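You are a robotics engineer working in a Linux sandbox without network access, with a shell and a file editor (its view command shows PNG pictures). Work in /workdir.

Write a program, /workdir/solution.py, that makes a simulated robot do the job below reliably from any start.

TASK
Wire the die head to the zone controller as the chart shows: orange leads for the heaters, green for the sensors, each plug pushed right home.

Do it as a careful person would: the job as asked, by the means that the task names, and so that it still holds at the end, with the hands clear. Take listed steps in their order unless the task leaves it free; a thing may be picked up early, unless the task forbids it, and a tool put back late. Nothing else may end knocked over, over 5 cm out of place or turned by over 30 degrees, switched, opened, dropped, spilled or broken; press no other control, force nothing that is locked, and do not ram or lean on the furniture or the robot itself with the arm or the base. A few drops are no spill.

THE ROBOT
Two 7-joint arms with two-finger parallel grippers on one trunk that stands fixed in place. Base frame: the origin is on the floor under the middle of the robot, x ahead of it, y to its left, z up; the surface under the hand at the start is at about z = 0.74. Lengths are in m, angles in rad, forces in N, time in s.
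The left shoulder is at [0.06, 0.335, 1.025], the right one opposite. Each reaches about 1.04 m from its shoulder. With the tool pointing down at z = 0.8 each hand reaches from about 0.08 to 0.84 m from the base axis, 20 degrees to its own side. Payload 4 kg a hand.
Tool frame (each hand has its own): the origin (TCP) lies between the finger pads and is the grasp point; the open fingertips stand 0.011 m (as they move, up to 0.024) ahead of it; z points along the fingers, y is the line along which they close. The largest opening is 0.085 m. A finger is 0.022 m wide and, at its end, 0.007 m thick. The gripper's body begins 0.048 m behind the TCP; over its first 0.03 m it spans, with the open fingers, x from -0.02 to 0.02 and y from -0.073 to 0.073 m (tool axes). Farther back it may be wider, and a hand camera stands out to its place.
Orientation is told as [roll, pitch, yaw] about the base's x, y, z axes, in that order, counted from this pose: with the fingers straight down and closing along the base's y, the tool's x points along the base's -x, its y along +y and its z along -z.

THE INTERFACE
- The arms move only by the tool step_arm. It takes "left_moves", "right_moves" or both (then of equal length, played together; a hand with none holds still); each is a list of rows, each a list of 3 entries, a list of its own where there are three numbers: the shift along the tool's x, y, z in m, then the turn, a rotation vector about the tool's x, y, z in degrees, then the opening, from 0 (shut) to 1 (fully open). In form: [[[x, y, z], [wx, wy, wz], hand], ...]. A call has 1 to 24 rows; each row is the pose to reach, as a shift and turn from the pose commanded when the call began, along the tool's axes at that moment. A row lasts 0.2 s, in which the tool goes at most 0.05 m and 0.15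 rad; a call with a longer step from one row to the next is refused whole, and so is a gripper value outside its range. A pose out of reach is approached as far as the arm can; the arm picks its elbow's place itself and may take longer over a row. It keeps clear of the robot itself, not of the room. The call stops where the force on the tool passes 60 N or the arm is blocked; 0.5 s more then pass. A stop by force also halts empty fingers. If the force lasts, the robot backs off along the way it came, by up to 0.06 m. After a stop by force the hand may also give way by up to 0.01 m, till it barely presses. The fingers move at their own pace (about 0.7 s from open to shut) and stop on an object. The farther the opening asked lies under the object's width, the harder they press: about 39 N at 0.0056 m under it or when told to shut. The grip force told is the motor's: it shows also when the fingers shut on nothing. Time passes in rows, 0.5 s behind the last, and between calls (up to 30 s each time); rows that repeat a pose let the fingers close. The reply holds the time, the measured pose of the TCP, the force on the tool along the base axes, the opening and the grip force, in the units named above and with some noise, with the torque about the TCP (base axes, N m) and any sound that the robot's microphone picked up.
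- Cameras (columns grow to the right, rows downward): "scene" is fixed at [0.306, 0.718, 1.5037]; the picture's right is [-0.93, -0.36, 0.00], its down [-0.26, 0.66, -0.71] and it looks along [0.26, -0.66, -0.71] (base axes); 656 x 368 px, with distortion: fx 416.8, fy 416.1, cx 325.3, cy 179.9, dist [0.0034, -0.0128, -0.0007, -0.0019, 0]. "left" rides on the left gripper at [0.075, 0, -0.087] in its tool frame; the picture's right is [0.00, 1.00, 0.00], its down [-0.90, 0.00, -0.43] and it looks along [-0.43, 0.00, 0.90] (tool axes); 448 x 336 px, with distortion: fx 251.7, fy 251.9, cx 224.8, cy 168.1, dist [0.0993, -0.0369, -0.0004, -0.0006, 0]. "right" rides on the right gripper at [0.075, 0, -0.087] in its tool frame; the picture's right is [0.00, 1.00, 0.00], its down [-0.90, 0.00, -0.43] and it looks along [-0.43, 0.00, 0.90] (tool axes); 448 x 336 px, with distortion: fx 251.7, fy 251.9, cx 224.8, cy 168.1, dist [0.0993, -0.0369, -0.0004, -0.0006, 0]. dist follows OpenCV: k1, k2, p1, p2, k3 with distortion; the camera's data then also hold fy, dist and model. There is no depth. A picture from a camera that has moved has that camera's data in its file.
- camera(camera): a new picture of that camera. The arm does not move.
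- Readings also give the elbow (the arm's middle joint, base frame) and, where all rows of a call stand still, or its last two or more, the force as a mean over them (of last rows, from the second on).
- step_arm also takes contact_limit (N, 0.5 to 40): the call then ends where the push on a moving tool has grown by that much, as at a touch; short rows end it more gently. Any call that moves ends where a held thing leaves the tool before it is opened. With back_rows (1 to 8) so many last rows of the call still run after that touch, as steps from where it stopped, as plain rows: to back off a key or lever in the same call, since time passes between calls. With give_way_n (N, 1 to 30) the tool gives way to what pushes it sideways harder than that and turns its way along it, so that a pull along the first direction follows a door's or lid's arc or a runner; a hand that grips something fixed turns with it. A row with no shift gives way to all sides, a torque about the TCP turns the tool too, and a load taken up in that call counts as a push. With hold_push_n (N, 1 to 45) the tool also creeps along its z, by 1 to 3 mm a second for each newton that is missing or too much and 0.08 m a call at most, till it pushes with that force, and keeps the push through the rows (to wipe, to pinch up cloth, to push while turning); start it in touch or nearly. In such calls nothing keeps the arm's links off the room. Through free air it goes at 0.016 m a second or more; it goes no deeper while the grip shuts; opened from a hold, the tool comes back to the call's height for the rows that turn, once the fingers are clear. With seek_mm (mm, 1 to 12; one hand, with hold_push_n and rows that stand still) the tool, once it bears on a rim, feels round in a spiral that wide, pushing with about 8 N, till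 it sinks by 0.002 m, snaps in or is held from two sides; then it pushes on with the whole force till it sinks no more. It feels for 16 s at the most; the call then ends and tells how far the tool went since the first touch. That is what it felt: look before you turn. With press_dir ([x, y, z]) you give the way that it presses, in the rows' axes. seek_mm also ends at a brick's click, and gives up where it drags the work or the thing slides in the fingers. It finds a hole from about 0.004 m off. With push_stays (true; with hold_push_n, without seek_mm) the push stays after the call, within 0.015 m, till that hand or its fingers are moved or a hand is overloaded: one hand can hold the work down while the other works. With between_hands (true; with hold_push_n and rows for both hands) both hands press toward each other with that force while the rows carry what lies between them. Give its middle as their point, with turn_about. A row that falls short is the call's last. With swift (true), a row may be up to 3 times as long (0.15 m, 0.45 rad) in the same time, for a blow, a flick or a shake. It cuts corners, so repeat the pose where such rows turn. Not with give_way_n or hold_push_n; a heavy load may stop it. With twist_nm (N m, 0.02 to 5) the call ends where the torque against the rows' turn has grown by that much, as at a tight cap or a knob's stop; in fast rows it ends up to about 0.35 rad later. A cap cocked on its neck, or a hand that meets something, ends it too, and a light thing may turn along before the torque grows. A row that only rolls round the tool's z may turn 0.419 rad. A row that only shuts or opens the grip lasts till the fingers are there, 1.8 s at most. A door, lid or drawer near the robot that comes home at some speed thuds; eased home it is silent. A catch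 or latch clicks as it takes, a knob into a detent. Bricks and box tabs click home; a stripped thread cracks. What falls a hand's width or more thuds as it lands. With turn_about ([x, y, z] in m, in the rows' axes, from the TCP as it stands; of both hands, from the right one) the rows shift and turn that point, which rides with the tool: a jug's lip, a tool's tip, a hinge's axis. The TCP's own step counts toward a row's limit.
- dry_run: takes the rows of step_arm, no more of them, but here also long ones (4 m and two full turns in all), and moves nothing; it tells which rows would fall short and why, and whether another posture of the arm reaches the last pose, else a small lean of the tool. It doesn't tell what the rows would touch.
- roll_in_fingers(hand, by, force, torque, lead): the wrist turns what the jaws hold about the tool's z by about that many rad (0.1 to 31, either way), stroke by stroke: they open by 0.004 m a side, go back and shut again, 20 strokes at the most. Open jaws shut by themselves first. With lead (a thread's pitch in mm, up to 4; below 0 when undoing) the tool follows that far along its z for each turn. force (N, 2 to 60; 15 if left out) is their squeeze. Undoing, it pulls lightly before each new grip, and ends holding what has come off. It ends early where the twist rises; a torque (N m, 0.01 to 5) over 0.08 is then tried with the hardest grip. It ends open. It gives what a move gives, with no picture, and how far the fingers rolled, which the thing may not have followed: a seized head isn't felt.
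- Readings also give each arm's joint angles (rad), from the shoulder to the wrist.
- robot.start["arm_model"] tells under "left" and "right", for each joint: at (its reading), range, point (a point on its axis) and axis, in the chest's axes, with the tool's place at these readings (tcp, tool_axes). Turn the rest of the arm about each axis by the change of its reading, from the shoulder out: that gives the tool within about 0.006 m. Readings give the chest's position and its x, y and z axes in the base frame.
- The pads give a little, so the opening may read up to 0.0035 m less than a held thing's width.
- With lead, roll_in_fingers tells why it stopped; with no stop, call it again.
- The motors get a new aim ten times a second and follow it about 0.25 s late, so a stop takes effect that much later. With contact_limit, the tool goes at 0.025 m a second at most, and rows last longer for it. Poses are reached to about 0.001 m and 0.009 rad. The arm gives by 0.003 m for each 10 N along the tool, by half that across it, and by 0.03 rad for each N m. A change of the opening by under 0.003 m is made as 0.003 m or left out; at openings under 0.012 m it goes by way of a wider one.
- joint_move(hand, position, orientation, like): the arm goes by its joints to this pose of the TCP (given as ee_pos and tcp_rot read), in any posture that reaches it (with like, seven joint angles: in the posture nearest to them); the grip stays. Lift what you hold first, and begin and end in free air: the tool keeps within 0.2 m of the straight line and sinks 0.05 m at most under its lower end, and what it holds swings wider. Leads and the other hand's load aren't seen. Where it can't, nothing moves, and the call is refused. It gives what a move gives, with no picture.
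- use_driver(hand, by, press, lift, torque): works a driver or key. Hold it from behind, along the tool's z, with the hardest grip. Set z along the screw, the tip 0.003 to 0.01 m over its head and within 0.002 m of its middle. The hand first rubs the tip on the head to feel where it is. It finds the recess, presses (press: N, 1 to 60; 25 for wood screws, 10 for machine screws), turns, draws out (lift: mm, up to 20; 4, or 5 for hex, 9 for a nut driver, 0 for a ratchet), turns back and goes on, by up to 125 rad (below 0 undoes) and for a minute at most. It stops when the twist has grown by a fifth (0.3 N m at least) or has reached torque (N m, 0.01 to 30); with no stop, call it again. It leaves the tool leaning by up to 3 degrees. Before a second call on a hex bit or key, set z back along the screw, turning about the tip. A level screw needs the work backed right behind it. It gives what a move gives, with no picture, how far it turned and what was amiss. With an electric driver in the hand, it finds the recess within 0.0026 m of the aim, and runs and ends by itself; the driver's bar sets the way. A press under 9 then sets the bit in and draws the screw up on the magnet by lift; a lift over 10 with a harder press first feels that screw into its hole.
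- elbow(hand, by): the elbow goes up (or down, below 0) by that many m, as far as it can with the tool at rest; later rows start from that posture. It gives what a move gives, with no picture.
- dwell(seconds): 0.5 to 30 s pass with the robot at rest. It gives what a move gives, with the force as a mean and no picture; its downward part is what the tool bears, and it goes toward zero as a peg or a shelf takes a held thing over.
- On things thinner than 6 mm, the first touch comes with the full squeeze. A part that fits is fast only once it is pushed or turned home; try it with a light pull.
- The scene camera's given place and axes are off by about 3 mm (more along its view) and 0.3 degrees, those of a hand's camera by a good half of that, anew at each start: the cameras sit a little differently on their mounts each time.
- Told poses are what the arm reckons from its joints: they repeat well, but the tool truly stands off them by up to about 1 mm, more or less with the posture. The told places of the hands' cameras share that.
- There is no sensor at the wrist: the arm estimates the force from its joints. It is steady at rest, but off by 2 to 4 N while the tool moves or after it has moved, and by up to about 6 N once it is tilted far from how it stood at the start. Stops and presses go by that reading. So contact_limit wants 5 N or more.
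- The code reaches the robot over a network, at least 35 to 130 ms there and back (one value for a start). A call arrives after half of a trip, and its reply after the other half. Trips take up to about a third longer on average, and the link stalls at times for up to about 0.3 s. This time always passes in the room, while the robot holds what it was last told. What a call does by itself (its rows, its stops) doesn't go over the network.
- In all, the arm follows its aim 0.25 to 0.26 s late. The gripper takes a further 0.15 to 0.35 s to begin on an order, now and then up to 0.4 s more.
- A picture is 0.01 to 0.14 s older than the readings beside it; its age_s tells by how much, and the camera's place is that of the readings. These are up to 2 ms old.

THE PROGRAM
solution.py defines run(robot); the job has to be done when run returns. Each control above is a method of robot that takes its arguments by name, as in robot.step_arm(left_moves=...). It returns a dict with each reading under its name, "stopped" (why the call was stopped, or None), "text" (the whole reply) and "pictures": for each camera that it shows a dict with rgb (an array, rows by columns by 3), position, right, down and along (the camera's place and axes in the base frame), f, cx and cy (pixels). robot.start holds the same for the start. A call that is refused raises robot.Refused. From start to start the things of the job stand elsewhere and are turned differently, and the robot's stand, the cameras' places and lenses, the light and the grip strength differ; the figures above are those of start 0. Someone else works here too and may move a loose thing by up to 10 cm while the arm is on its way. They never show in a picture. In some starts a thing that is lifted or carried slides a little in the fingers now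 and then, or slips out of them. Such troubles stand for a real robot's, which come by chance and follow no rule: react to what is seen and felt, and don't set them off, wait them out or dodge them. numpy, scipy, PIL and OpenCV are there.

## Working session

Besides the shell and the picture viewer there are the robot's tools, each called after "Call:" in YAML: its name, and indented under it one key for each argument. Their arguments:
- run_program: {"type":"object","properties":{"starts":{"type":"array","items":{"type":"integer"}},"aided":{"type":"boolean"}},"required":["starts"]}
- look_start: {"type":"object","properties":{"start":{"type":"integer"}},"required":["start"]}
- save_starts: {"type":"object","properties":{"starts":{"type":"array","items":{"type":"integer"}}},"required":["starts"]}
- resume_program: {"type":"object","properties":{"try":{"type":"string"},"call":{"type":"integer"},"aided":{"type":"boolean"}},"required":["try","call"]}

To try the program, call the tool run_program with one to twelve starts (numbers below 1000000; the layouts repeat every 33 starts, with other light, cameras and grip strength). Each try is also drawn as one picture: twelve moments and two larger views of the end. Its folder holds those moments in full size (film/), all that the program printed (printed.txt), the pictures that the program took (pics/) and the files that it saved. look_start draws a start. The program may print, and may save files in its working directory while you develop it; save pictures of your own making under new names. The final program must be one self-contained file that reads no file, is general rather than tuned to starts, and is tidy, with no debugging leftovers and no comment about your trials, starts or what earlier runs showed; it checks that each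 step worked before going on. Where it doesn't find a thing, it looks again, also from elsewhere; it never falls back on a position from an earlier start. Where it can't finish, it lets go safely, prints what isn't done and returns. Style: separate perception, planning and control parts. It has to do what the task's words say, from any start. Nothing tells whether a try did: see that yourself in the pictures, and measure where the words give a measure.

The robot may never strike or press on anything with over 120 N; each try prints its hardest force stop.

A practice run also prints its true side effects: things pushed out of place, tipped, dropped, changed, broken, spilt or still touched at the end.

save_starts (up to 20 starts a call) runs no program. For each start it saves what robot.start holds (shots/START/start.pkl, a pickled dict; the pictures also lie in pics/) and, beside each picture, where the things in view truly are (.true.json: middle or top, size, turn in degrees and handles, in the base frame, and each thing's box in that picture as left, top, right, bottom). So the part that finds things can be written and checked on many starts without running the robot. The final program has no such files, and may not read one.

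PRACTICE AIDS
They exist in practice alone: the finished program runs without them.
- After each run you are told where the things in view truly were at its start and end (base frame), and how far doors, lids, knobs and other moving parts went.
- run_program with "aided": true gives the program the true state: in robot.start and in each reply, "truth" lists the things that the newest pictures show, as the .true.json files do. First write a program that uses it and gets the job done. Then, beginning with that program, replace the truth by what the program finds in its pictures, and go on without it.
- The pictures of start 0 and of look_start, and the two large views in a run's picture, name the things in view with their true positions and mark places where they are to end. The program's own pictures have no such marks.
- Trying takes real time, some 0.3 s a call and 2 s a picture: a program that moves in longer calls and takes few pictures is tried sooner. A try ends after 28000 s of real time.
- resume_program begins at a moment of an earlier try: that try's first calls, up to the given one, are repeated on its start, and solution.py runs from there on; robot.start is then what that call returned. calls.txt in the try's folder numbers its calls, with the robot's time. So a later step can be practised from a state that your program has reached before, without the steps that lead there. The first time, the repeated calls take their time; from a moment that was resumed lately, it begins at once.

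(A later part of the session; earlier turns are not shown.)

```bash
cd /workdir; ls; ls runs | tail -30; wc -l dev/src/*; cat /tmp/d.sh
```

```text
dev
pics
runs
shots
solution.py
start0
v
005_start6
006_start0
007_start0
007_start1
007_start10
007_start13
008_start13
008_start14
008_start18
008_start19
008_start2
008_start3
008_start4
008_start5
008_start6
008_start7
008_start8
008_start9
009_start14
009_start19
009_start2
009_start4
010_start13
010_start2
010_start4
011_start13
011_start2
011_start4
011_start6
011_start7
  196 dev/src/00_head.py
   43 dev/src/01_dbg.py
   75 dev/src/10_view.py
  122 dev/src/20_panels.py
   68 dev/src/25_chart.py
  238 dev/src/30_plugs.py
   52 dev/src/40_cords.py
  135 dev/src/50_bench.py
  323 dev/src/60_plan.py
  148 dev/src/70_arms.py
  212 dev/src/75_handle.py
  167 dev/src/80_job.py
 1779 total
#!/bin/bash
# condensed log
grep -v "  push \|  eased\|posture\|pair\|chart\|calib" /workdir/runs/$1/dbg.txt | sed -e 's/; the commanded pose is now the measured one//' -e 's/stopped in row [0-9]* ([a-z]* hand): //' -e 's/it sank and bears again, or is held from two sides/sank/' -e 's/np.float[0-9]*//g' -e 's/truth-est//' -e 's/ \+/ /g' -e 's/^\[[0-9]* \(#[0-9]*\)\]/\1/' -e 's/\(\.[0-9]\)[0-9][0-9][0-9]\([] ]\)/\1\2/g'
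```

```bash
cd /workdir; cat dev/src/70_arms.py dev/src/75_handle.py
```

```text
# ----------------------------------------------------------------------------------------------------------------------
# Control: the arms
# ----------------------------------------------------------------------------------------------------------------------

class Arms:
    """Moves the hands along tool poses, keeps the latest readings, counts the snaps heard and takes pictures."""

    MOST_ROWS = 24
    TURN_PER_ROW = 0.13
    PUSHES = (21.0, 26.0, 34.0)
    PLAIN_POSTURE = [-0.5, 0.4, -0.9, 1.6, 0.4, 1.3, 2.6]
    # With the wrist bent this way, the last joint has room to turn the tool far to either side.
    WORK_POSTURE = [-0.5, 0.4, -0.9, 1.6, 0.4 - np.pi, -1.3, 2.6 - np.pi]

    def __init__(self, robot):
        self.robot, self.reading = robot, robot.start
        self.asked_opening = dict.fromkeys(HANDS, FULL_OPENING)
        self.mount_errors = dict.fromkeys(HANDS, np.zeros(6))
        self.snaps = 0

    def tool(self, hand):
        axes = Rotation.from_euler("xyz", self.reading[hand + "_tcp_rot"]).as_matrix() @ TOOL_DOWN
        return Pose(np.array(self.reading[hand + "_ee_pos"]), axes)

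    def opening(self, hand):
        return self.reading[hand + "_width"]

    def force(self, hand):
        return np.array(self.reading[hand + "_force"])

    def look(self, hand):
        picture = self.robot.camera(camera=hand)["pictures"][hand]
        return View(picture, hand, self.tool(hand), self.opening(hand), self.mount_errors[hand])

    def rows(self, hand, path):
        start = self.tool(hand)
        return [[start.to_local(pose.position).tolist(),
                 Rotation.from_matrix(start.axes.T @ pose.axes).as_rotvec(degrees=True).tolist(),
                 self.asked_opening[hand] / FULL_OPENING] for pose in path]

    def step(self, paths, **options):
        """Plays one pose a row, for each hand that has a path. Tells whether nothing stopped the arms."""
        moves = {hand + "_moves": self.rows(hand, path) for hand, path in paths.items()}
        self.reading = self.robot.step_arm(**moves, **options)
        self.snaps += any(sound in str(self.reading.get("heard")) for sound in ("snap", "click"))
        if "out of reach" in self.reading["text"]: debug("  ~", [l[:5] + l[54:] for l in self.reading["text"].split("\n") if "out of reach" in l])  #DBG
        return not self.reading["stopped"]

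    def move(self, stops, pace=0.045, **options):
        """Takes each hand through its stops on straight lines, at `pace` a row. Tells whether they got there."""
        paths = {}
        for hand, poses in stops.items():
            paths[hand] = []
            for start, end in zip([self.tool(hand), *poses], poses):
                count = int(max(start.distance(end) / pace, start.angle(end) / self.TURN_PER_ROW)) + 1
                paths[hand] += [start.toward(end, row / count) for row in range(1, count + 1)]
        length = max(map(len, paths.values())) + 1
        paths = {hand: path + [path[-1]] * (length - len(path)) for hand, path in paths.items()}
        for first in range(0, length, self.MOST_ROWS):
            part = {hand: path[first:first + self.MOST_ROWS] for hand, path in paths.items()}
            if not self.step(part, **options) or not all(self.is_at(hand, path[-1]) for hand, path in part.items()):
                return False
        return True

    def feel(self, hand, stops, limit=9.0, pace=0.005):
        """Moves slowly and stops at a touch. Tells whether the hand got through all its stops."""
        return all(self.move({hand: [stop]}, pace, contact_limit=limit)
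                   for stop in stops if self.tool(hand).distance(stop) > 0.001)

    def seek(self, hand, direction, spiral):
        """Presses lightly along a direction and feels round for a hole."""
        tool = self.tool(hand)
        self.step({hand: [tool] * 8}, hold_push_n=12.0, seek_mm=spiral, press_dir=(direction @ tool.axes).tolist())

    def push(self, hand, direction, axes, idle, farthest):
        """Pushes along a direction, harder and with a wiggle until something snaps home, and eases off.

        The arm yields under the load, so each step turns the tool back to `axes` and gives way to side forces.
        `idle` is the force that is read in free air.
        """
        start = aim = self.tool(hand)
        snaps, fingertips = self.snaps, np.array([0.0, 0.0, 0.02])
        for wanted in self.PUSHES:
            for _ in range(10):
                tool, load = self.tool(hand), self.force(hand) - idle
                missing, is_far = wanted + load @ direction, (tool.position - start.position) @ direction > farthest
                debug("   push", ((tool.position - start.position) * 1000).round(1), load.round(0), round(tool.angle(Pose(tool.position, axes)), 3), self.opening(hand), self.snaps - snaps) if VERBOSE else None  #DBG
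                if missing < 2.0 or is_far:
                    break
                shift = min(0.0035, missing / 2500) * direction + (load - (load @ direction) * direction) / 4000
                goal = Pose(tool.to_base(fingertips) + shift - axes @ fingertips, axes)
                aim = aim.times(tool.inverse()).times(goal)
                if not self.step({hand: [goal]}):
                    return
            if self.snaps > snaps or is_far:
                break
            debug("WIGGLE", wanted, ((tool.position - start.position) * 1000).round(1), load.round(0))  #DBG
            if not self.wiggle(hand, direction):
                return
        tool = self.tool(hand)
        debug("pushed", ((tool.position - start.position) * 1000).round(1), (self.force(hand) - idle).round(0), self.snaps - snaps)  #DBG
        self.move({hand: [tool.times(aim.inverse()).times(tool)]}, 0.005)
        debug("   eased", ((self.tool(hand).position - start.position) * 1000).round(1), (self.force(hand) - idle).round(0)) if VERBOSE else None  #DBG

    def wiggle(self, hand, direction):
        """Spirals a little round a level direction and comes back to the middle, which frees pins that jam."""
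        tool, across = self.tool(hand), np.cross(UP, direction)
        radii = np.r_[np.linspace(0.0005, 0.004, 21), 0.002, 0.0]
        return self.step({hand: [tool.shifted(radius * (np.cos(0.8 * row) * UP + np.sin(0.8 * row) * across))
                                 for row, radius in enumerate(radii)]})

    def is_at(self, hand, pose):
        return self.tool(hand).distance(pose) < 0.004 and self.tool(hand).angle(pose) < 0.02

    def can_reach(self, hand, stops):
        reply = self.robot.dry_run(**{hand + "_moves": self.rows(hand, stops)})
        if "fall short" in reply["text"]: debug("dry", reply["text"].replace("posture", "pose")[:150])  #DBG
        return "fall short" not in reply["text"]

    def set_opening(self, hand, opening):
        """Opens or shuts the fingers with the tool at rest, and waits until they stand still."""
        self.asked_opening[hand] = opening
        for _ in range(4):
            before = self.opening(hand)
            self.step({hand: [self.tool(hand)]})
            if abs(self.opening(hand) - before) < 0.0006 or abs(self.opening(hand) - opening) < 0.0015:
                break

    def in_work_posture(self, hand):
        angles = self.reading[hand + "_joint angles"]
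        return abs(angles[0]) < 1.7 and angles[4] < 0 and angles[5] < 0

    def take_work_posture(self, hand):
        """Changes the arm's posture in free air, in two goes where it finds no way in one."""
        for postures in ([self.WORK_POSTURE], [self.PLAIN_POSTURE, self.WORK_POSTURE]):
            for place in ([0.42, 0.3, 1.1], [0.38, 0.42, 1.06], [0.46, 0.2, 1.12], [0.5, 0.4, 1.15]):
                for posture in postures:
                    if self.in_work_posture(hand):
                        return
                    try:
                        self.reading = self.robot.joint_move(hand=hand, orientation=[0.0, 0.0, 0.0], like=posture,
                                                             position=[place[0], SIDE[hand] * place[1], place[2]])
                        debug("posture", hand, place, posture[5], self.reading[hand + "_joint angles"])  #DBG
                    except self.robot.Refused as refusal:
                        debug("refused", hand, place, posture[5], refusal, self.reading[hand + "_joint angles"])  #DBG
                        break


# ----------------------------------------------------------------------------------------------------------------------
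# Control: handling a plug
# ----------------------------------------------------------------------------------------------------------------------

class Handling:
    """One hand's work on one plug. `held` is the plug's pose in the tool's frame."""

    MOST_TUG = 8.0
    SPIRALS = (0, 5, 10)
    # How far short of home a plug is with its pins in the holes, at most, and with its pins against the panel.
    PINS_IN, PINS_ON_PANEL = 0.0085, 0.0115

    def __init__(self, arms, bench, hand, plug):
        self.arms, self.bench, self.hand, self.plug = arms, bench, hand, plug
        self.held = None

    @property
    def tool(self):
        return self.arms.tool(self.hand)

    def go(self, *stops, pace=0.045, **options):
        return self.arms.move({self.hand: list(stops)}, pace, **options)

    def tool_for(self, pose):
        return pose.times(self.held.inverse())

    def carry_out(self, move):
        """Makes the move. Tells whether it worked; either way the hand ends empty and clear of the table."""
        if not self.aim(move) or not self.take(move):
            return False
        if self.carry(move):
            if not move.socket:
                self.plug.pose = carried(self.plug.pose, move.grip.tool, move.end)
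                self.plug.times_shifted += 1
                self.put_down(move.end)
                return True
            if self.insert(move.socket):
                return True
        self.put_back(move.grip)
        return False

    def aim(self, move):
        """Looks at the plug from close by and sets the grip right. Tells whether it is worth trying."""
        plug, over = self.plug, move.grip.tool.backed(0.09)
        self.arms.asked_opening[self.hand] = move.grip.width + SPARE_OPENING
        if not self.go(over.shifted(0.06 * UP), over):
            return False
        if move.grip.is_on_cord:
            return True
        view = self.arms.look(self.hand)
        note("aim", [plug.kind, plug.pose])  #DBG
        self.bench.hide_fixtures(view)
        patch = PlugPatch(view, plug.kind, plug.pose.position)
        pose = fit_on_level([patch], plug.pose)
        debug("aim", round(patch.misfit(pose), 2), round(pose.distance(plug.pose) * 1000, 1), round(np.degrees(pose.angle(plug.pose))), versus(plug.kind, pose))  #DBG
        if patch.misfit(pose) > 0.45 or pose.distance(plug.pose) > 0.01 or pose.angle(plug.pose) > 0.3:
            return bool(plug.failed_grips)
        move.grip.tool, plug.pose = carried(move.grip.tool, plug.pose, pose), pose
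        return True

    def take(self, move):
        """Slides in round the plug or its cord and shuts. Backs out again unless it is well held."""
        arms, hand, grip = self.arms, self.hand, move.grip
        above, near, entry, across, bottom = grip.way_in()
        if self.go(above, near) and arms.feel(hand, [entry, across]):
            arms.feel(hand, [bottom])
        debug("down", ((self.tool.position - bottom.position) * 1000).round(1))  #DBG
        if self.tool.distance(bottom) < 0.0045:
            arms.set_opening(hand, 0.0)
            debug("shut", arms.opening(hand))  #DBG
            if self.is_holding(grip.width) and (not move.socket or self.note_hold()):
                return True
            arms.set_opening(hand, grip.width + SPARE_OPENING)
        self.withdraw()
        return False

    def is_holding(self, width):
        return -0.0041 < self.arms.opening(self.hand) - width < 0.002

    def note_hold(self):
        """Works out how the plug sits now that the fingers have centred it. Tells whether it is well held."""
        tool, pose = self.tool, self.plug.pose
        self.held = Pose(tool.to_local(pose.position) * (1, 0, 1), tool.axes.T @ turned(tool.yaw + np.pi, pose.pitch))
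        if not self.check_hold():
            return False
        if lowest_point(self.plug.kind, pose) < self.bench.table_z + 0.001:
            self.correct_hold(UP, self.bench.table_z - lowest_point(self.plug.kind, tool.times(self.held)))
        return True

    def correct_hold(self, direction, amount):
        """The camera can't tell how far off the plug is: moves it along the line of sight by so much in a direction."""
        sight = self.held.position - CAMERA_ON_TOOL
        debug("CORRECT", direction.round(), round(amount * 1000, 1)) if abs(amount) > 0.0005 else None  #DBG
        self.held = self.held.shifted(sight * amount / (direction @ self.tool.axes @ sight))

    def check_hold(self):
        """Notes how far the plug has slid or tipped in the fingers. Tells whether it is still well held."""
        if not self.is_holding(2 * self.plug.kind.half_width):
            return False
        view = self.arms.look(self.hand)
        note("held", [self.plug.kind, self.held])  #DBG
        self.held = fit_held_plug(view, self.plug.kind, self.held) or self.held
        return -0.014 < self.held.position[0] < 0.005

    def carry(self, move):
        """Follows the move's route. Where other cords may be caught, it goes slowly and stops at a tug."""
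        first, *stops = route(self.bench, move)
        if move.grip.risk < 0.05 and not move.grip.is_on_cord and not self.plug.failed_grips:
            return self.go(first, *stops[:2], pace=0.015) and self.go(*stops[2:], pace=0.035)
        self.go(first)
        idle = self.arms.force(self.hand)
        for stop in stops:
            for _ in range(3):
                if self.tool.distance(stop) < 0.002 or self.go(stop, pace=0.025, contact_limit=self.MOST_TUG):
                    break
                debug("TUG", (self.arms.force(self.hand) - idle).round(1))  #DBG
                if np.linalg.norm(self.arms.force(self.hand) - idle) > 0.75 * self.MOST_TUG:
                    return False
            else:
                return False
        return True

    def insert(self, socket):
        """Feels for the holes and pushes the plug home. Lets go, and tells so, only once the socket holds it."""
        arms, hand, inward = self.arms, self.hand, socket.pose.axes[:, 0]
        for spiral in self.SPIRALS:
            if not self.check_hold() or not self.present(socket):
                break
            idle, snaps = arms.force(hand), arms.snaps
            arms.feel(hand, [self.tool_for(socket.plug_pose())], limit=7.0, pace=0.002)
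            debug("touch", (socket.plug_pose().to_local(self.tool.times(self.held).position) * (-1000, 1000, 1000)).round(1), (arms.force(hand) - idle).round(0))  #DBG
            if spiral:
                arms.seek(hand, inward, spiral)
            short, *beside = socket.plug_pose().to_local(self.tool.times(self.held).position) * (-1, 1, 1)
            if spiral: debug("SEEK", spiral, (np.r_[short, beside] * 1000).round(1), arms.snaps - snaps)  #DBG
            if short < self.PINS_IN or arms.snaps > snaps:
                arms.push(hand, inward, self.tool_for(socket.pose).axes, idle, short + 0.004)
                if arms.snaps > snaps or spiral and np.linalg.norm(beside) < 0.003:
                    socket.plug, self.plug.socket, self.plug.pose = self.plug, socket, socket.plug_pose()
                    self.let_go()
                    if arms.snaps == snaps:
                        self.push_from_behind(socket, max(short, 0.0), np.clip(self.lean(), LEANS[0], LEANS[-1]))
                    self.withdraw()
                    return True
            elif not spiral:
                self.correct_hold(inward, short - self.PINS_ON_PANEL)
            clear = self.tool.shifted(-0.025 * inward)
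            self.go(clear, clear.shifted(0.07 * UP), pace=0.01)
        self.go(lifted(self.bench, self.tool), pace=0.025)
        return False

    def present(self, socket):
        """Brings the pins to just in front of the holes, unless the hand would meet the panel with this hold."""
        gap = gripper_gap(self.tool_for(socket.plug_pose(0.006)), self.arms.opening(self.hand), self.bench.box_points)
        start = self.tool_for(socket.plug_pose(0.018))
        return (gap > 0.001 and self.go(self.tool_for(socket.plug_pose(0.022)).shifted(0.02 * UP), pace=0.025)
                and self.arms.feel(self.hand, [start], limit=12.0)
                and (self.tool.distance(start) < 0.0007 or self.go(start, pace=0.01)))

    def lean(self):
        return np.arccos(-self.tool.axes[2, 2])

    def push_from_behind(self, socket, way_out, lean):
        """From just above, sets the fingertips behind a plug that stands out of its socket and pushes it home."""
        arms, hand = self.arms, self.hand
        behind = thumb_pose(socket, way_out + 0.004, lean)
        self.go(self.tool.backed(0.025), behind.backed(0.02), pace=0.02)
        arms.set_opening(hand, THUMB_OPENING)
        idle = arms.force(hand)
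        arms.feel(hand, [behind])
        debug("thumb", socket.name, ((self.tool.position - behind.position) * 1000).round(1), arms.opening(hand))  #DBG
        if self.tool.distance(behind) < 0.004:
            arms.push(hand, socket.pose.axes[:, 0], behind.axes, idle, way_out + 0.008)
            self.go(self.tool.shifted(-0.003 * socket.pose.axes[:, 0]))
        socket.extra_pushes += 1

    def push_again(self, socket, way_out, lean):
        """Comes down on a plug that is in its socket, but not right home, and pushes it in."""
        self.arms.asked_opening[self.hand] = THUMB_OPENING + 0.004
        behind = thumb_pose(socket, way_out + 0.004, lean)
        self.go(behind.backed(0.06).shifted(0.06 * UP), behind.backed(0.03))
        self.push_from_behind(socket, way_out, lean)
        self.withdraw()

    def put_back(self, grip):
        """Lays down what the fingers still hold. A hand that is still low goes back, to slacken what it has caught."""
        if self.arms.opening(self.hand) < 0.001:
            if not grip.is_on_cord:
                self.plug.pose = Pose(np.r_[self.tool.position[:2], self.plug.pose.position[2]], self.plug.pose.axes)
            self.withdraw()
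        elif self.tool.position[2] < grip.tool.position[2] + 0.025:
            halfway = self.tool.toward(grip.tool, 0.5)
            self.put_down(halfway.shifted((grip.tool.position[2] - halfway.position[2]) * UP))
        else:
            spot = grip.tool.shifted(grip.entry * (1, 1, 0))
            is_far = np.linalg.norm((self.tool.position - spot.position)[:2]) > 0.07
            self.go(*[lifted(self.bench, spot)] * int(is_far), spot.backed(0.02), pace=0.03)
            self.put_down(spot)

    def put_down(self, tool):
        self.arms.feel(self.hand, [tool.shifted(0.0005 * UP)])
        self.let_go()
        self.withdraw()

    def let_go(self):
        self.arms.set_opening(self.hand, self.arms.opening(self.hand) + 0.012)

    def withdraw(self):
        clear = self.tool.backed(0.06)
        self.go(clear, clear.shifted(0.06 * UP - 0.025 * self.bench.middle.axes[:, 0]), pace=0.025)
```

```bash
cd /workdir; cat dev/src/00_head.py dev/src/01_dbg.py dev/src/80_job.py
```

```text
"""Wires the die head to the zone controller as the chart shows.

Perception finds the socket panels, reads the chart and the labels, and finds the plugs and their cords.
Planning picks the next plug, its socket and a hand with room to grasp it.
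Control carries the plug over, pushes it home and checks that it is fast.
Lengths are in m, angles in rad and forces in N; places are in the base frame unless noted.
"""
import functools
import itertools
from dataclasses import dataclass, field

import cv2
import numpy as np
from scipy import ndimage
from scipy.optimize import least_squares, linear_sum_assignment, minimize
from scipy.spatial import cKDTree
from scipy.spatial.transform import Rotation

# ----------------------------------------------------------------------------------------------------------------------
# Dimensions of the parts, and geometry
# ----------------------------------------------------------------------------------------------------------------------

HANDS = ("left", "right")
SIDE = {"left": 1.0, "right": -1.0}
SHOULDER = {hand: np.array([0.06, SIDE[hand] * 0.335, 1.025]) for hand in HANDS}
UP = np.array([0.0, 0.0, 1.0])
TOOL_DOWN = np.diag([-1.0, 1.0, -1.0])
CAMERA_ON_TOOL = np.array([0.075, 0.0, -0.087])

ROUGH_TABLE_Z = 0.74
SOCKET_HEIGHT = 0.0503
SOCKET_PITCH = 0.046
SOCKET_COUNT = 6
BOX_SIZE = np.array([0.125, 0.30, 0.12])
CORD_WIDTH = 0.004
CORD_LENGTH = 0.53
FULL_OPENING = 0.085


@dataclass(frozen=True, eq=False)
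class Kind:
    """A kind of lead. Its plug's frame lies in the middle of the body, with x toward the pins."""
    name: str
    warmth_sign: float
    is_round: bool
    half_width: float
    half_height: float
    pins: tuple
    pin_radius: float
    half_length: float = 0.0138
    pin_length: float = 0.0122
    tail_length: float = 0.0243

    @property
    def other(self):
        return SENSOR if self is HEATER else HEATER


HEATER = Kind("heater", 1.0, True, 0.009, 0.009, (0.0,), 0.0043)
SENSOR = Kind("sensor", -1.0, False, 0.0125, 0.007, (-0.0055, 0.0055), 0.002)
KINDS = (HEATER, SENSOR)


def heading(yaw):
    return np.array([np.cos(yaw), np.sin(yaw), 0.0])


def wrapped(angle):
    return (angle + np.pi) % (2 * np.pi) - np.pi


def turned(yaw=0.0, pitch=0.0, roll=0.0):
    """Axes rolled about x, then pitched (x rising), then turned about the vertical."""
    return Rotation.from_euler("xyz", [roll, -pitch, yaw]).as_matrix()


def tool_axes(yaw=0.0, lean=0.0):
    """Tool axes with the fingers down, leaning toward the heading `yaw`."""
    return turned(yaw, lean) @ TOOL_DOWN


@dataclass
class Pose:
    position: np.ndarray
    axes: np.ndarray

    def to_base(self, points):
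        return np.asarray(points) @ self.axes.T + self.position

    def to_local(self, points):
        return (np.asarray(points) - self.position) @ self.axes

    def shifted(self, shift):
        return Pose(self.position + shift, self.axes)

    def backed(self, distance):
        """A tool's pose, drawn back along its fingers."""
        return self.shifted(-distance * self.axes[:, 2])

    def times(self, other):
        return Pose(self.to_base(other.position), self.axes @ other.axes)

    def inverse(self):
        return Pose(-self.position @ self.axes, self.axes.T)

    def toward(self, other, share):
        turn = Rotation.from_matrix(self.axes.T @ other.axes).as_rotvec()
        return Pose(self.position + share * (other.position - self.position),
                    self.axes @ Rotation.from_rotvec(share * turn).as_matrix())

    def distance(self, other):
        return float(np.linalg.norm(self.position - other.position))

    def angle(self, other):
        return float(Rotation.from_matrix(self.axes.T @ other.axes).magnitude())

    @property
    def yaw(self):
        return float(np.arctan2(self.axes[1, 0], self.axes[0, 0]))

    @property
    def pitch(self):
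        return float(np.arcsin(np.clip(self.axes[2, 0], -1.0, 1.0)))


def camera_at(place, lean):
    """The tool pose that puts the hand's camera at this place."""
    axes = tool_axes(lean=lean)
    return Pose(np.array(place) - axes @ CAMERA_ON_TOOL, axes)


def fingertip_depth(opening):
    """How far the fingertips stand ahead of the TCP; they swing on links 0.057 long."""
    return np.sqrt(0.057 ** 2 - (opening / 2 - 0.0058) ** 2) - 0.0326


def gripper_blocks(opening):
    """The gripper as blocks in the tool frame: three for a finger, then the body with the camera.

    Each block runs between two rectangles (z, x from, x to, y from, y to) and has its mirror image at -y.
    """
    tip, inner = fingertip_depth(opening), opening / 2
    finger = [(tip, -0.011, 0.011, inner, inner + 0.008), (tip - 0.036, -0.0115, 0.0115, inner, inner + 0.014),
              (tip - 0.046, -0.0175, 0.0175, inner - 0.002, inner + 0.032),
              (-0.062, -0.02, 0.02, 0.45 * inner, 0.065 + 0.2 * inner), (-0.1, -0.02, 0.02, 0.0, 0.06)]
    return np.array([*zip(finger, finger[1:]),
                     ((-0.048, -0.018, 0.018, 0.0, 0.02), (-0.1, -0.02, 0.02, 0.0, 0.04)),
                     ((-0.1, -0.04, 0.04, 0.0, 0.042), (-0.25, -0.04, 0.04, 0.0, 0.042)),
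                     ((-0.082, -0.056, -0.03, 0.0, 0.02), (-0.12, -0.056, -0.03, 0.0, 0.02)),
                     ((-0.084, 0.065, 0.098, 0.0, 0.017), (-0.12, 0.04, 0.098, 0.0, 0.017)),
                     ((-0.135, 0.04, 0.082, 0.0, 0.05), (-0.172, 0.04, 0.082, 0.0, 0.05))])


def gripper_gap(tool, opening, points):
    """About how near the points come to the gripper and to the space between its fingers; below 0 if inside."""
    local = tool.to_local(points)
    x, y, z = local[np.all(np.abs(local - (0.0, 0.0, -0.1)) < (0.13, 0.11, 0.17), axis=1)].T
    gap = 0.03
    for front, back in gripper_blocks(opening):
        share = np.clip((z - front[0]) / (back[0] - front[0]), 0.0, 1.0)
        _, x_from, x_to, _, y_to = front[:, None] + share * (back - front)[:, None]
        beyond = np.max([z - front[0], back[0] - z, x_from - x, x - x_to, np.abs(y) - y_to], axis=0)
        gap = beyond.min(initial=gap)
    return gap


def round_part(*ends):
    """The corners of a round part that runs along x between these (x, radius)."""
    angles = np.linspace(0, 2 * np.pi, 12, endpoint=False)
    return np.array([(x, radius * np.cos(angle), radius * np.sin(angle)) for x, radius in ends for angle in angles])


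@functools.cache
def plug_body(kind):
    """The corners of a plug's body, in the plug's frame."""
    corners = round_part((-1, 1), (1, 1)) if kind.is_round else np.array(list(itertools.product((-1, 1), repeat=3)))
    return corners * (kind.half_length, kind.half_width, kind.half_height)


def lowest_point(kind, pose):
    """The height of a plug's lowest point, on its body or at the tips of its pins."""
    tips = round_part((kind.half_length + kind.pin_length, kind.pin_radius))
    return pose.to_base(np.r_[plug_body(kind), tips])[:, 2].min()


@functools.cache
def plug_tail(kind):
    """The corners of the black boot behind a plug's body, and those of the first bit of cord."""
    return (round_part((-kind.half_length, 0.0039), (-kind.tail_length, 0.0027)),
            round_part((-kind.tail_length, CORD_WIDTH / 2), (-kind.tail_length - 0.006, CORD_WIDTH / 2)))


class Trouble(Exception):
    """Something that the job needs can't be found or done."""


import pickle, time, os, traceback
np.set_printoptions(precision=4, suppress=True, linewidth=220)
VERBOSE = True
TEST_PUSH = (2, 7)
DBG = {"file": None, "log": [], "t": 0.0, "n": 0, "truth": [], "notes": []}
def debug(*a):
    if DBG["file"] == "off": return
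    print("[%.0f #%d]" % (DBG["t"], DBG["n"]), *[round(float(x), 4) if isinstance(x, (float, np.floating)) else x for x in a], file=DBG["file"], flush=True)
def note(tag, data):
    DBG["notes"].append((DBG["n"], tag, pickle.dumps(plain(data))))
def plain(x):
    if isinstance(x, Pose): return ("pose", x.position, x.axes)
    if isinstance(x, Kind): return x.name
    if isinstance(x, (list, tuple)): return [plain(y) for y in x]
    if isinstance(x, dict): return {k: plain(y) for k, y in x.items()}
    return x
class Spy:
    def __init__(s, robot):
        s.robot, s.start, s.Refused = robot, robot.start, robot.Refused
        DBG["file"] = open("dbg.txt", "w")
    def __getattr__(s, name):
        def call(**kw):
            r = getattr(s.robot, name)(**kw)
            DBG["n"] += 1
            DBG["t"] = r.get("t", DBG["t"])
            if name == "camera": DBG["truth"] = r.get("truth", [])
            e = {k: v for k, v in r.items() if k not in ("pictures", "truth")}
            if name == "camera": e["truth"] = r.get("truth", []); e["pictures"] = {c: {k: v for k, v in p.items() if k != "rgb"} for c, p in r["pictures"].items()}
            DBG["log"].append((DBG["n"], name, kw, e))
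            if r.get("stopped") or r.get("heard"): debug("  ~", name, r.get("stopped"), r.get("heard"))
            return r
        return call
def dump():
    pickle.dump({"log": DBG["log"], "notes": DBG["notes"]}, open("log.pkl", "wb"))
def truth_of(kind, place):
    T = [t for t in DBG["truth"] if t["name"].endswith(kind.name + " plug")]
    return min(T, key=lambda t: np.linalg.norm(np.array(t["centre"]) - place)) if T else None
def versus(kind, pose):
    t = truth_of(kind, pose.position)
    if t is None: return ""
    return "truth-est %s yaw %.0f tilt %s" % (np.round(pose.to_local(t["centre"]) * 1000, 1), np.degrees(wrapped(np.radians(t["yaw"] + 90) - pose.yaw)), t.get("tilt"))


# ----------------------------------------------------------------------------------------------------------------------
# The job
# ----------------------------------------------------------------------------------------------------------------------

class Job:
    MOST_MOVES, MOST_IDLE_LOOKS, MOST_EXTRA_PUSHES = 60, 3, 4
    MOST_MOVES = 26  #DBG
    # Tool poses as (x, y, z, yaw, lean), angles in degrees: in the base frame for the first look, else in a panel's.
    FIRST_LOOKS = [(0.48, 0.18, 0.95, 0, 28), (0.4, 0.22, 1.05, 0, 20), (0.4, 0.35, 1.0, -15, 25),
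                   (0.55, 0.2, 1.05, 0, 25)]
    PANEL_LOOKS = [(-0.12, 0.0, 0.11, 0, 42), (-0.09, 0.05, 0.07, -28, 20), (-0.09, -0.05, 0.07, 28, 20),
                   (-0.05, 0.0, 0.1, 0, 8)]
    LABEL_LOOKS = [(-0.14, 0.0, 0.12, 0, 45), (-0.11, 0.0, 0.09, 0, 45)]
    CHART_LOOKS = [(-0.04, 0.0, 0.35, 0, 52), (-0.01, 0.03, 0.33, 0, 55), (-0.08, -0.04, 0.32, 0, 58)]
    # Places of the left camera as (x, y, z, lean) from the middle of the panels. The last of the usual ones is also
    # where a hand waits.
    USUAL_STATIONS = [(-0.27, 0.14, 0.33, 2), (-0.15, 0.27, 0.29, -12), (-0.27, 0.42, 0.33, 12)]
    EXTRA_STATIONS = [(-0.16, 0.48, 0.25, 12), (-0.17, 0.14, 0.22, 5), (-0.27, 0.3, 0.26, -20), USUAL_STATIONS[-1]]

    def __init__(self, robot):
        self.arms = Arms(robot)
        self.bench = None

    def run(self):
        self.get_bearings()
        idle_looks = 0
        for _ in range(self.MOST_MOVES):
            self.survey(thorough=idle_looks > 0)
            if all(socket.plug for socket in self.bench.sockets):
                if self.inspect():
                    return
            else:
                idle_looks = 0 if self.make_a_move() else idle_looks + 1
                if idle_looks == self.MOST_IDLE_LOOKS:
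                    raise Trouble("none of the remaining plugs can be found and reached")
        raise Trouble("too many tries have failed")

    def look_from(self, stops):
        self.arms.asked_opening = dict.fromkeys(HANDS, FULL_OPENING)
        self.arms.move(stops)
        return [self.arms.look(hand) for hand in stops]

    def look_at(self, panels, x, y, z, yaw, lean):
        pose = Pose(np.array([x, y, z]), tool_axes(np.radians(yaw), np.radians(lean)))
        return self.look_from({hand: [panel.pose.times(pose)] for hand, panel in zip(HANDS, panels)})

    def get_bearings(self):
        panels, label_views = self.locate_panels()
        self.bench = Bench(panels, self.consult_chart(panels, label_views))
        note("calib", [self.arms.mount_errors, [p.pose for p in panels]])  #DBG
        self.arms.move({hand: [Pose(np.array([0.38, SIDE[hand] * 0.42, 1.06]), TOOL_DOWN)] for hand in HANDS})

    def locate_panels(self):
        """The two panels, and a view of the labels on each. Also sets the hand cameras' mounting right."""
        for x, y, z, yaw, lean in self.FIRST_LOOKS:
            views = self.look_from({hand: [Pose(np.array([x, side * y, z]),
                                                tool_axes(side * np.radians(yaw), np.radians(lean)))]
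                                    for hand, side in SIDE.items()})
            panels = find_panels(views)
            if panels:
                close_views = [view for place in self.PANEL_LOOKS for view in self.look_at(panels, *place)]
                mount_errors = calibrate(views + close_views, panels)
                if mount_errors:
                    self.arms.mount_errors = mount_errors
                    return panels, close_views[:2]
        raise Trouble("the sockets of the controller and the die head were not found")

    def consult_chart(self, panels, label_views):
        for chart_place, label_place in zip(self.CHART_LOOKS, [None, *self.LABEL_LOOKS]):
            if label_place:
                label_views = self.look_at(panels, *label_place)
            self.arms.move({"right": [Pose(np.array([0.38, -0.42, 1.06]), TOOL_DOWN)]})
            chart = read_chart(*self.look_at(panels[:1], *chart_place), label_views, panels)
            if chart:
                return chart
        raise Trouble("the chart could not be read")

    def survey(self, thorough):
        """Brings the bench up to date, looking from more places where a plug is missed."""
        bench, views = self.bench, []
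        for hand in HANDS:
            self.arms.take_work_posture(hand)
        for stations in (self.USUAL_STATIONS, self.EXTRA_STATIONS):
            new = [view for stops in survey_stations(bench, stations) for view in self.look_from(stops)]
            if not views:
                bench.check_sockets(new)
            for view in new:
                bench.hide_fixtures(view)
            views += new
            if bench.track_plugs(views) and not thorough:
                break
        bench.track_cords(views)
        bench.pair_plugs()
        note("survey", [len(views), [[p.kind, p.pose, bench.sockets.index(p.socket) if p.socket else None, p.cord, p.is_seen, bench.plugs.index(p.partner) if p.partner else None] for p in bench.plugs], [bench.cords[k].astype(np.float32) for k in KINDS]])  #DBG
        if len(views) > 6: debug("EXTRA survey", len(bench.plugs), [bench.plugs.index(p) for p in bench.loose_plugs() if not p.is_seen])  #DBG

    def make_a_move(self):
        """Tries the best of the planned moves that the arm can reach. Tells whether there was one."""
        for move in plan_moves(self.bench)[:30]:
            grip = move.grip
            stops = [grip.tool.backed(0.09).shifted(0.06 * UP), grip.way_in()[2], grip.tool,
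                     *route(self.bench, move), move.end]
            debug("== plug", self.bench.plugs.index(move.plug), move.plug.kind.name, self.bench.middle.to_local(move.plug.pose.position)[:2].round(3), round(np.degrees(move.plug.pose.yaw)), "->", self.bench.sockets.index(move.socket) if move.socket else self.bench.middle.to_local(move.end.position)[:2].round(3), move.hand, "lean", round(np.degrees(np.arccos(-move.grip.tool.axes[2, 2]))), "entry", (turned(-move.grip.tool.yaw - np.pi) @ move.grip.entry * 1000).round()[:2] + 0, "CORD" * move.grip.is_on_cord, "risk %.2f cost %.2f" % (move.grip.risk, move.cost))  #DBG
            if self.arms.can_reach(move.hand, stops):
                note("move", [self.bench.plugs.index(move.plug), move.hand, move.grip.tool, move.grip.entry, move.end])  #DBG
                if not Handling(self.arms, self.bench, move.hand, move.plug).carry_out(move):
                    debug("FAILED")  #DBG
                    move.plug.failed_grips.append(grip)
                return True
        return False

    def inspect(self):
        """Looks down on all plugs and pushes in those that may not be right home. Tells whether none was left."""
        bench = self.bench
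        above = camera_at([-0.09, 0.0, 0.2], np.radians(15))
        views = self.look_from({hand: [panel.pose.times(above)] for hand, panel in zip(HANDS, bench.panels)})
        note("inspect", None)  #DBG
        self.wait()
        none_left = True
        for index, socket in enumerate(bench.sockets):
            way_out = seated_way_out(views[index // SOCKET_COUNT], socket)
            socket.is_checked = socket.extra_pushes > 0 if way_out is None else way_out < 0.0022
            if socket.extra_pushes == 0 and index in TEST_PUSH: socket.is_checked = False  #DBG
            if not socket.is_checked and socket.extra_pushes < self.MOST_EXTRA_PUSHES:
                none_left = False
                hand, lean = easiest_push(socket)
                Handling(self.arms, bench, hand, socket.plug).push_again(socket, max(way_out or 0.0, 0.0), lean)
                self.wait()
        return none_left

    def wait(self):
        self.arms.move(survey_stations(self.bench, self.USUAL_STATIONS)[-1])

    def let_go_safely(self):
        """Lays down whatever a hand still holds, and clears the hands away."""
        for hand in HANDS if self.bench else ():
            handling = Handling(self.arms, self.bench, hand, None)
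            if self.arms.asked_opening[hand] == 0.0:
                over = lifted(self.bench, handling.tool)
                handling.go(over, pace=0.025, contact_limit=Handling.MOST_TUG)
                handling.put_down(over.shifted(-0.085 * UP))
            elif handling.tool.position[2] < self.bench.table_z + 0.15:
                handling.withdraw()

    def undone(self):
        """What is left of the job, in words."""
        if not self.bench:
            return ["no lead is plugged in"]
        return [f"the plug in {socket.name} is not known to be right home" if socket.plug else f"{socket.name} is empty"
                for socket in self.bench.sockets if not (socket.plug and socket.is_checked)]


def run(robot):
    robot = Spy(robot)  #DBG
    job = Job(robot)
    try:
        job.run()
    except (Trouble, robot.Refused) as trouble:
        print("Stopped:", trouble)
        job.let_go_safely()
    except Exception:  #DBG
        debug(traceback.format_exc()); print(traceback.format_exc()[-300:])  #DBG
    dump()  #DBG
    print("fails", sum(len(p.failed_grips) for p in job.bench.plugs), "shifts", sum(p.times_shifted for p in job.bench.plugs), "extra pushes", sum(s.extra_pushes for s in job.bench.sockets))  #DBG
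    undone = job.undone()
    if len(undone) > 2: undone = [u for u in undone if "empty" in u]  #DBG
    print("Not done: " + "; ".join(undone) if undone else "All plugs are home.")
```

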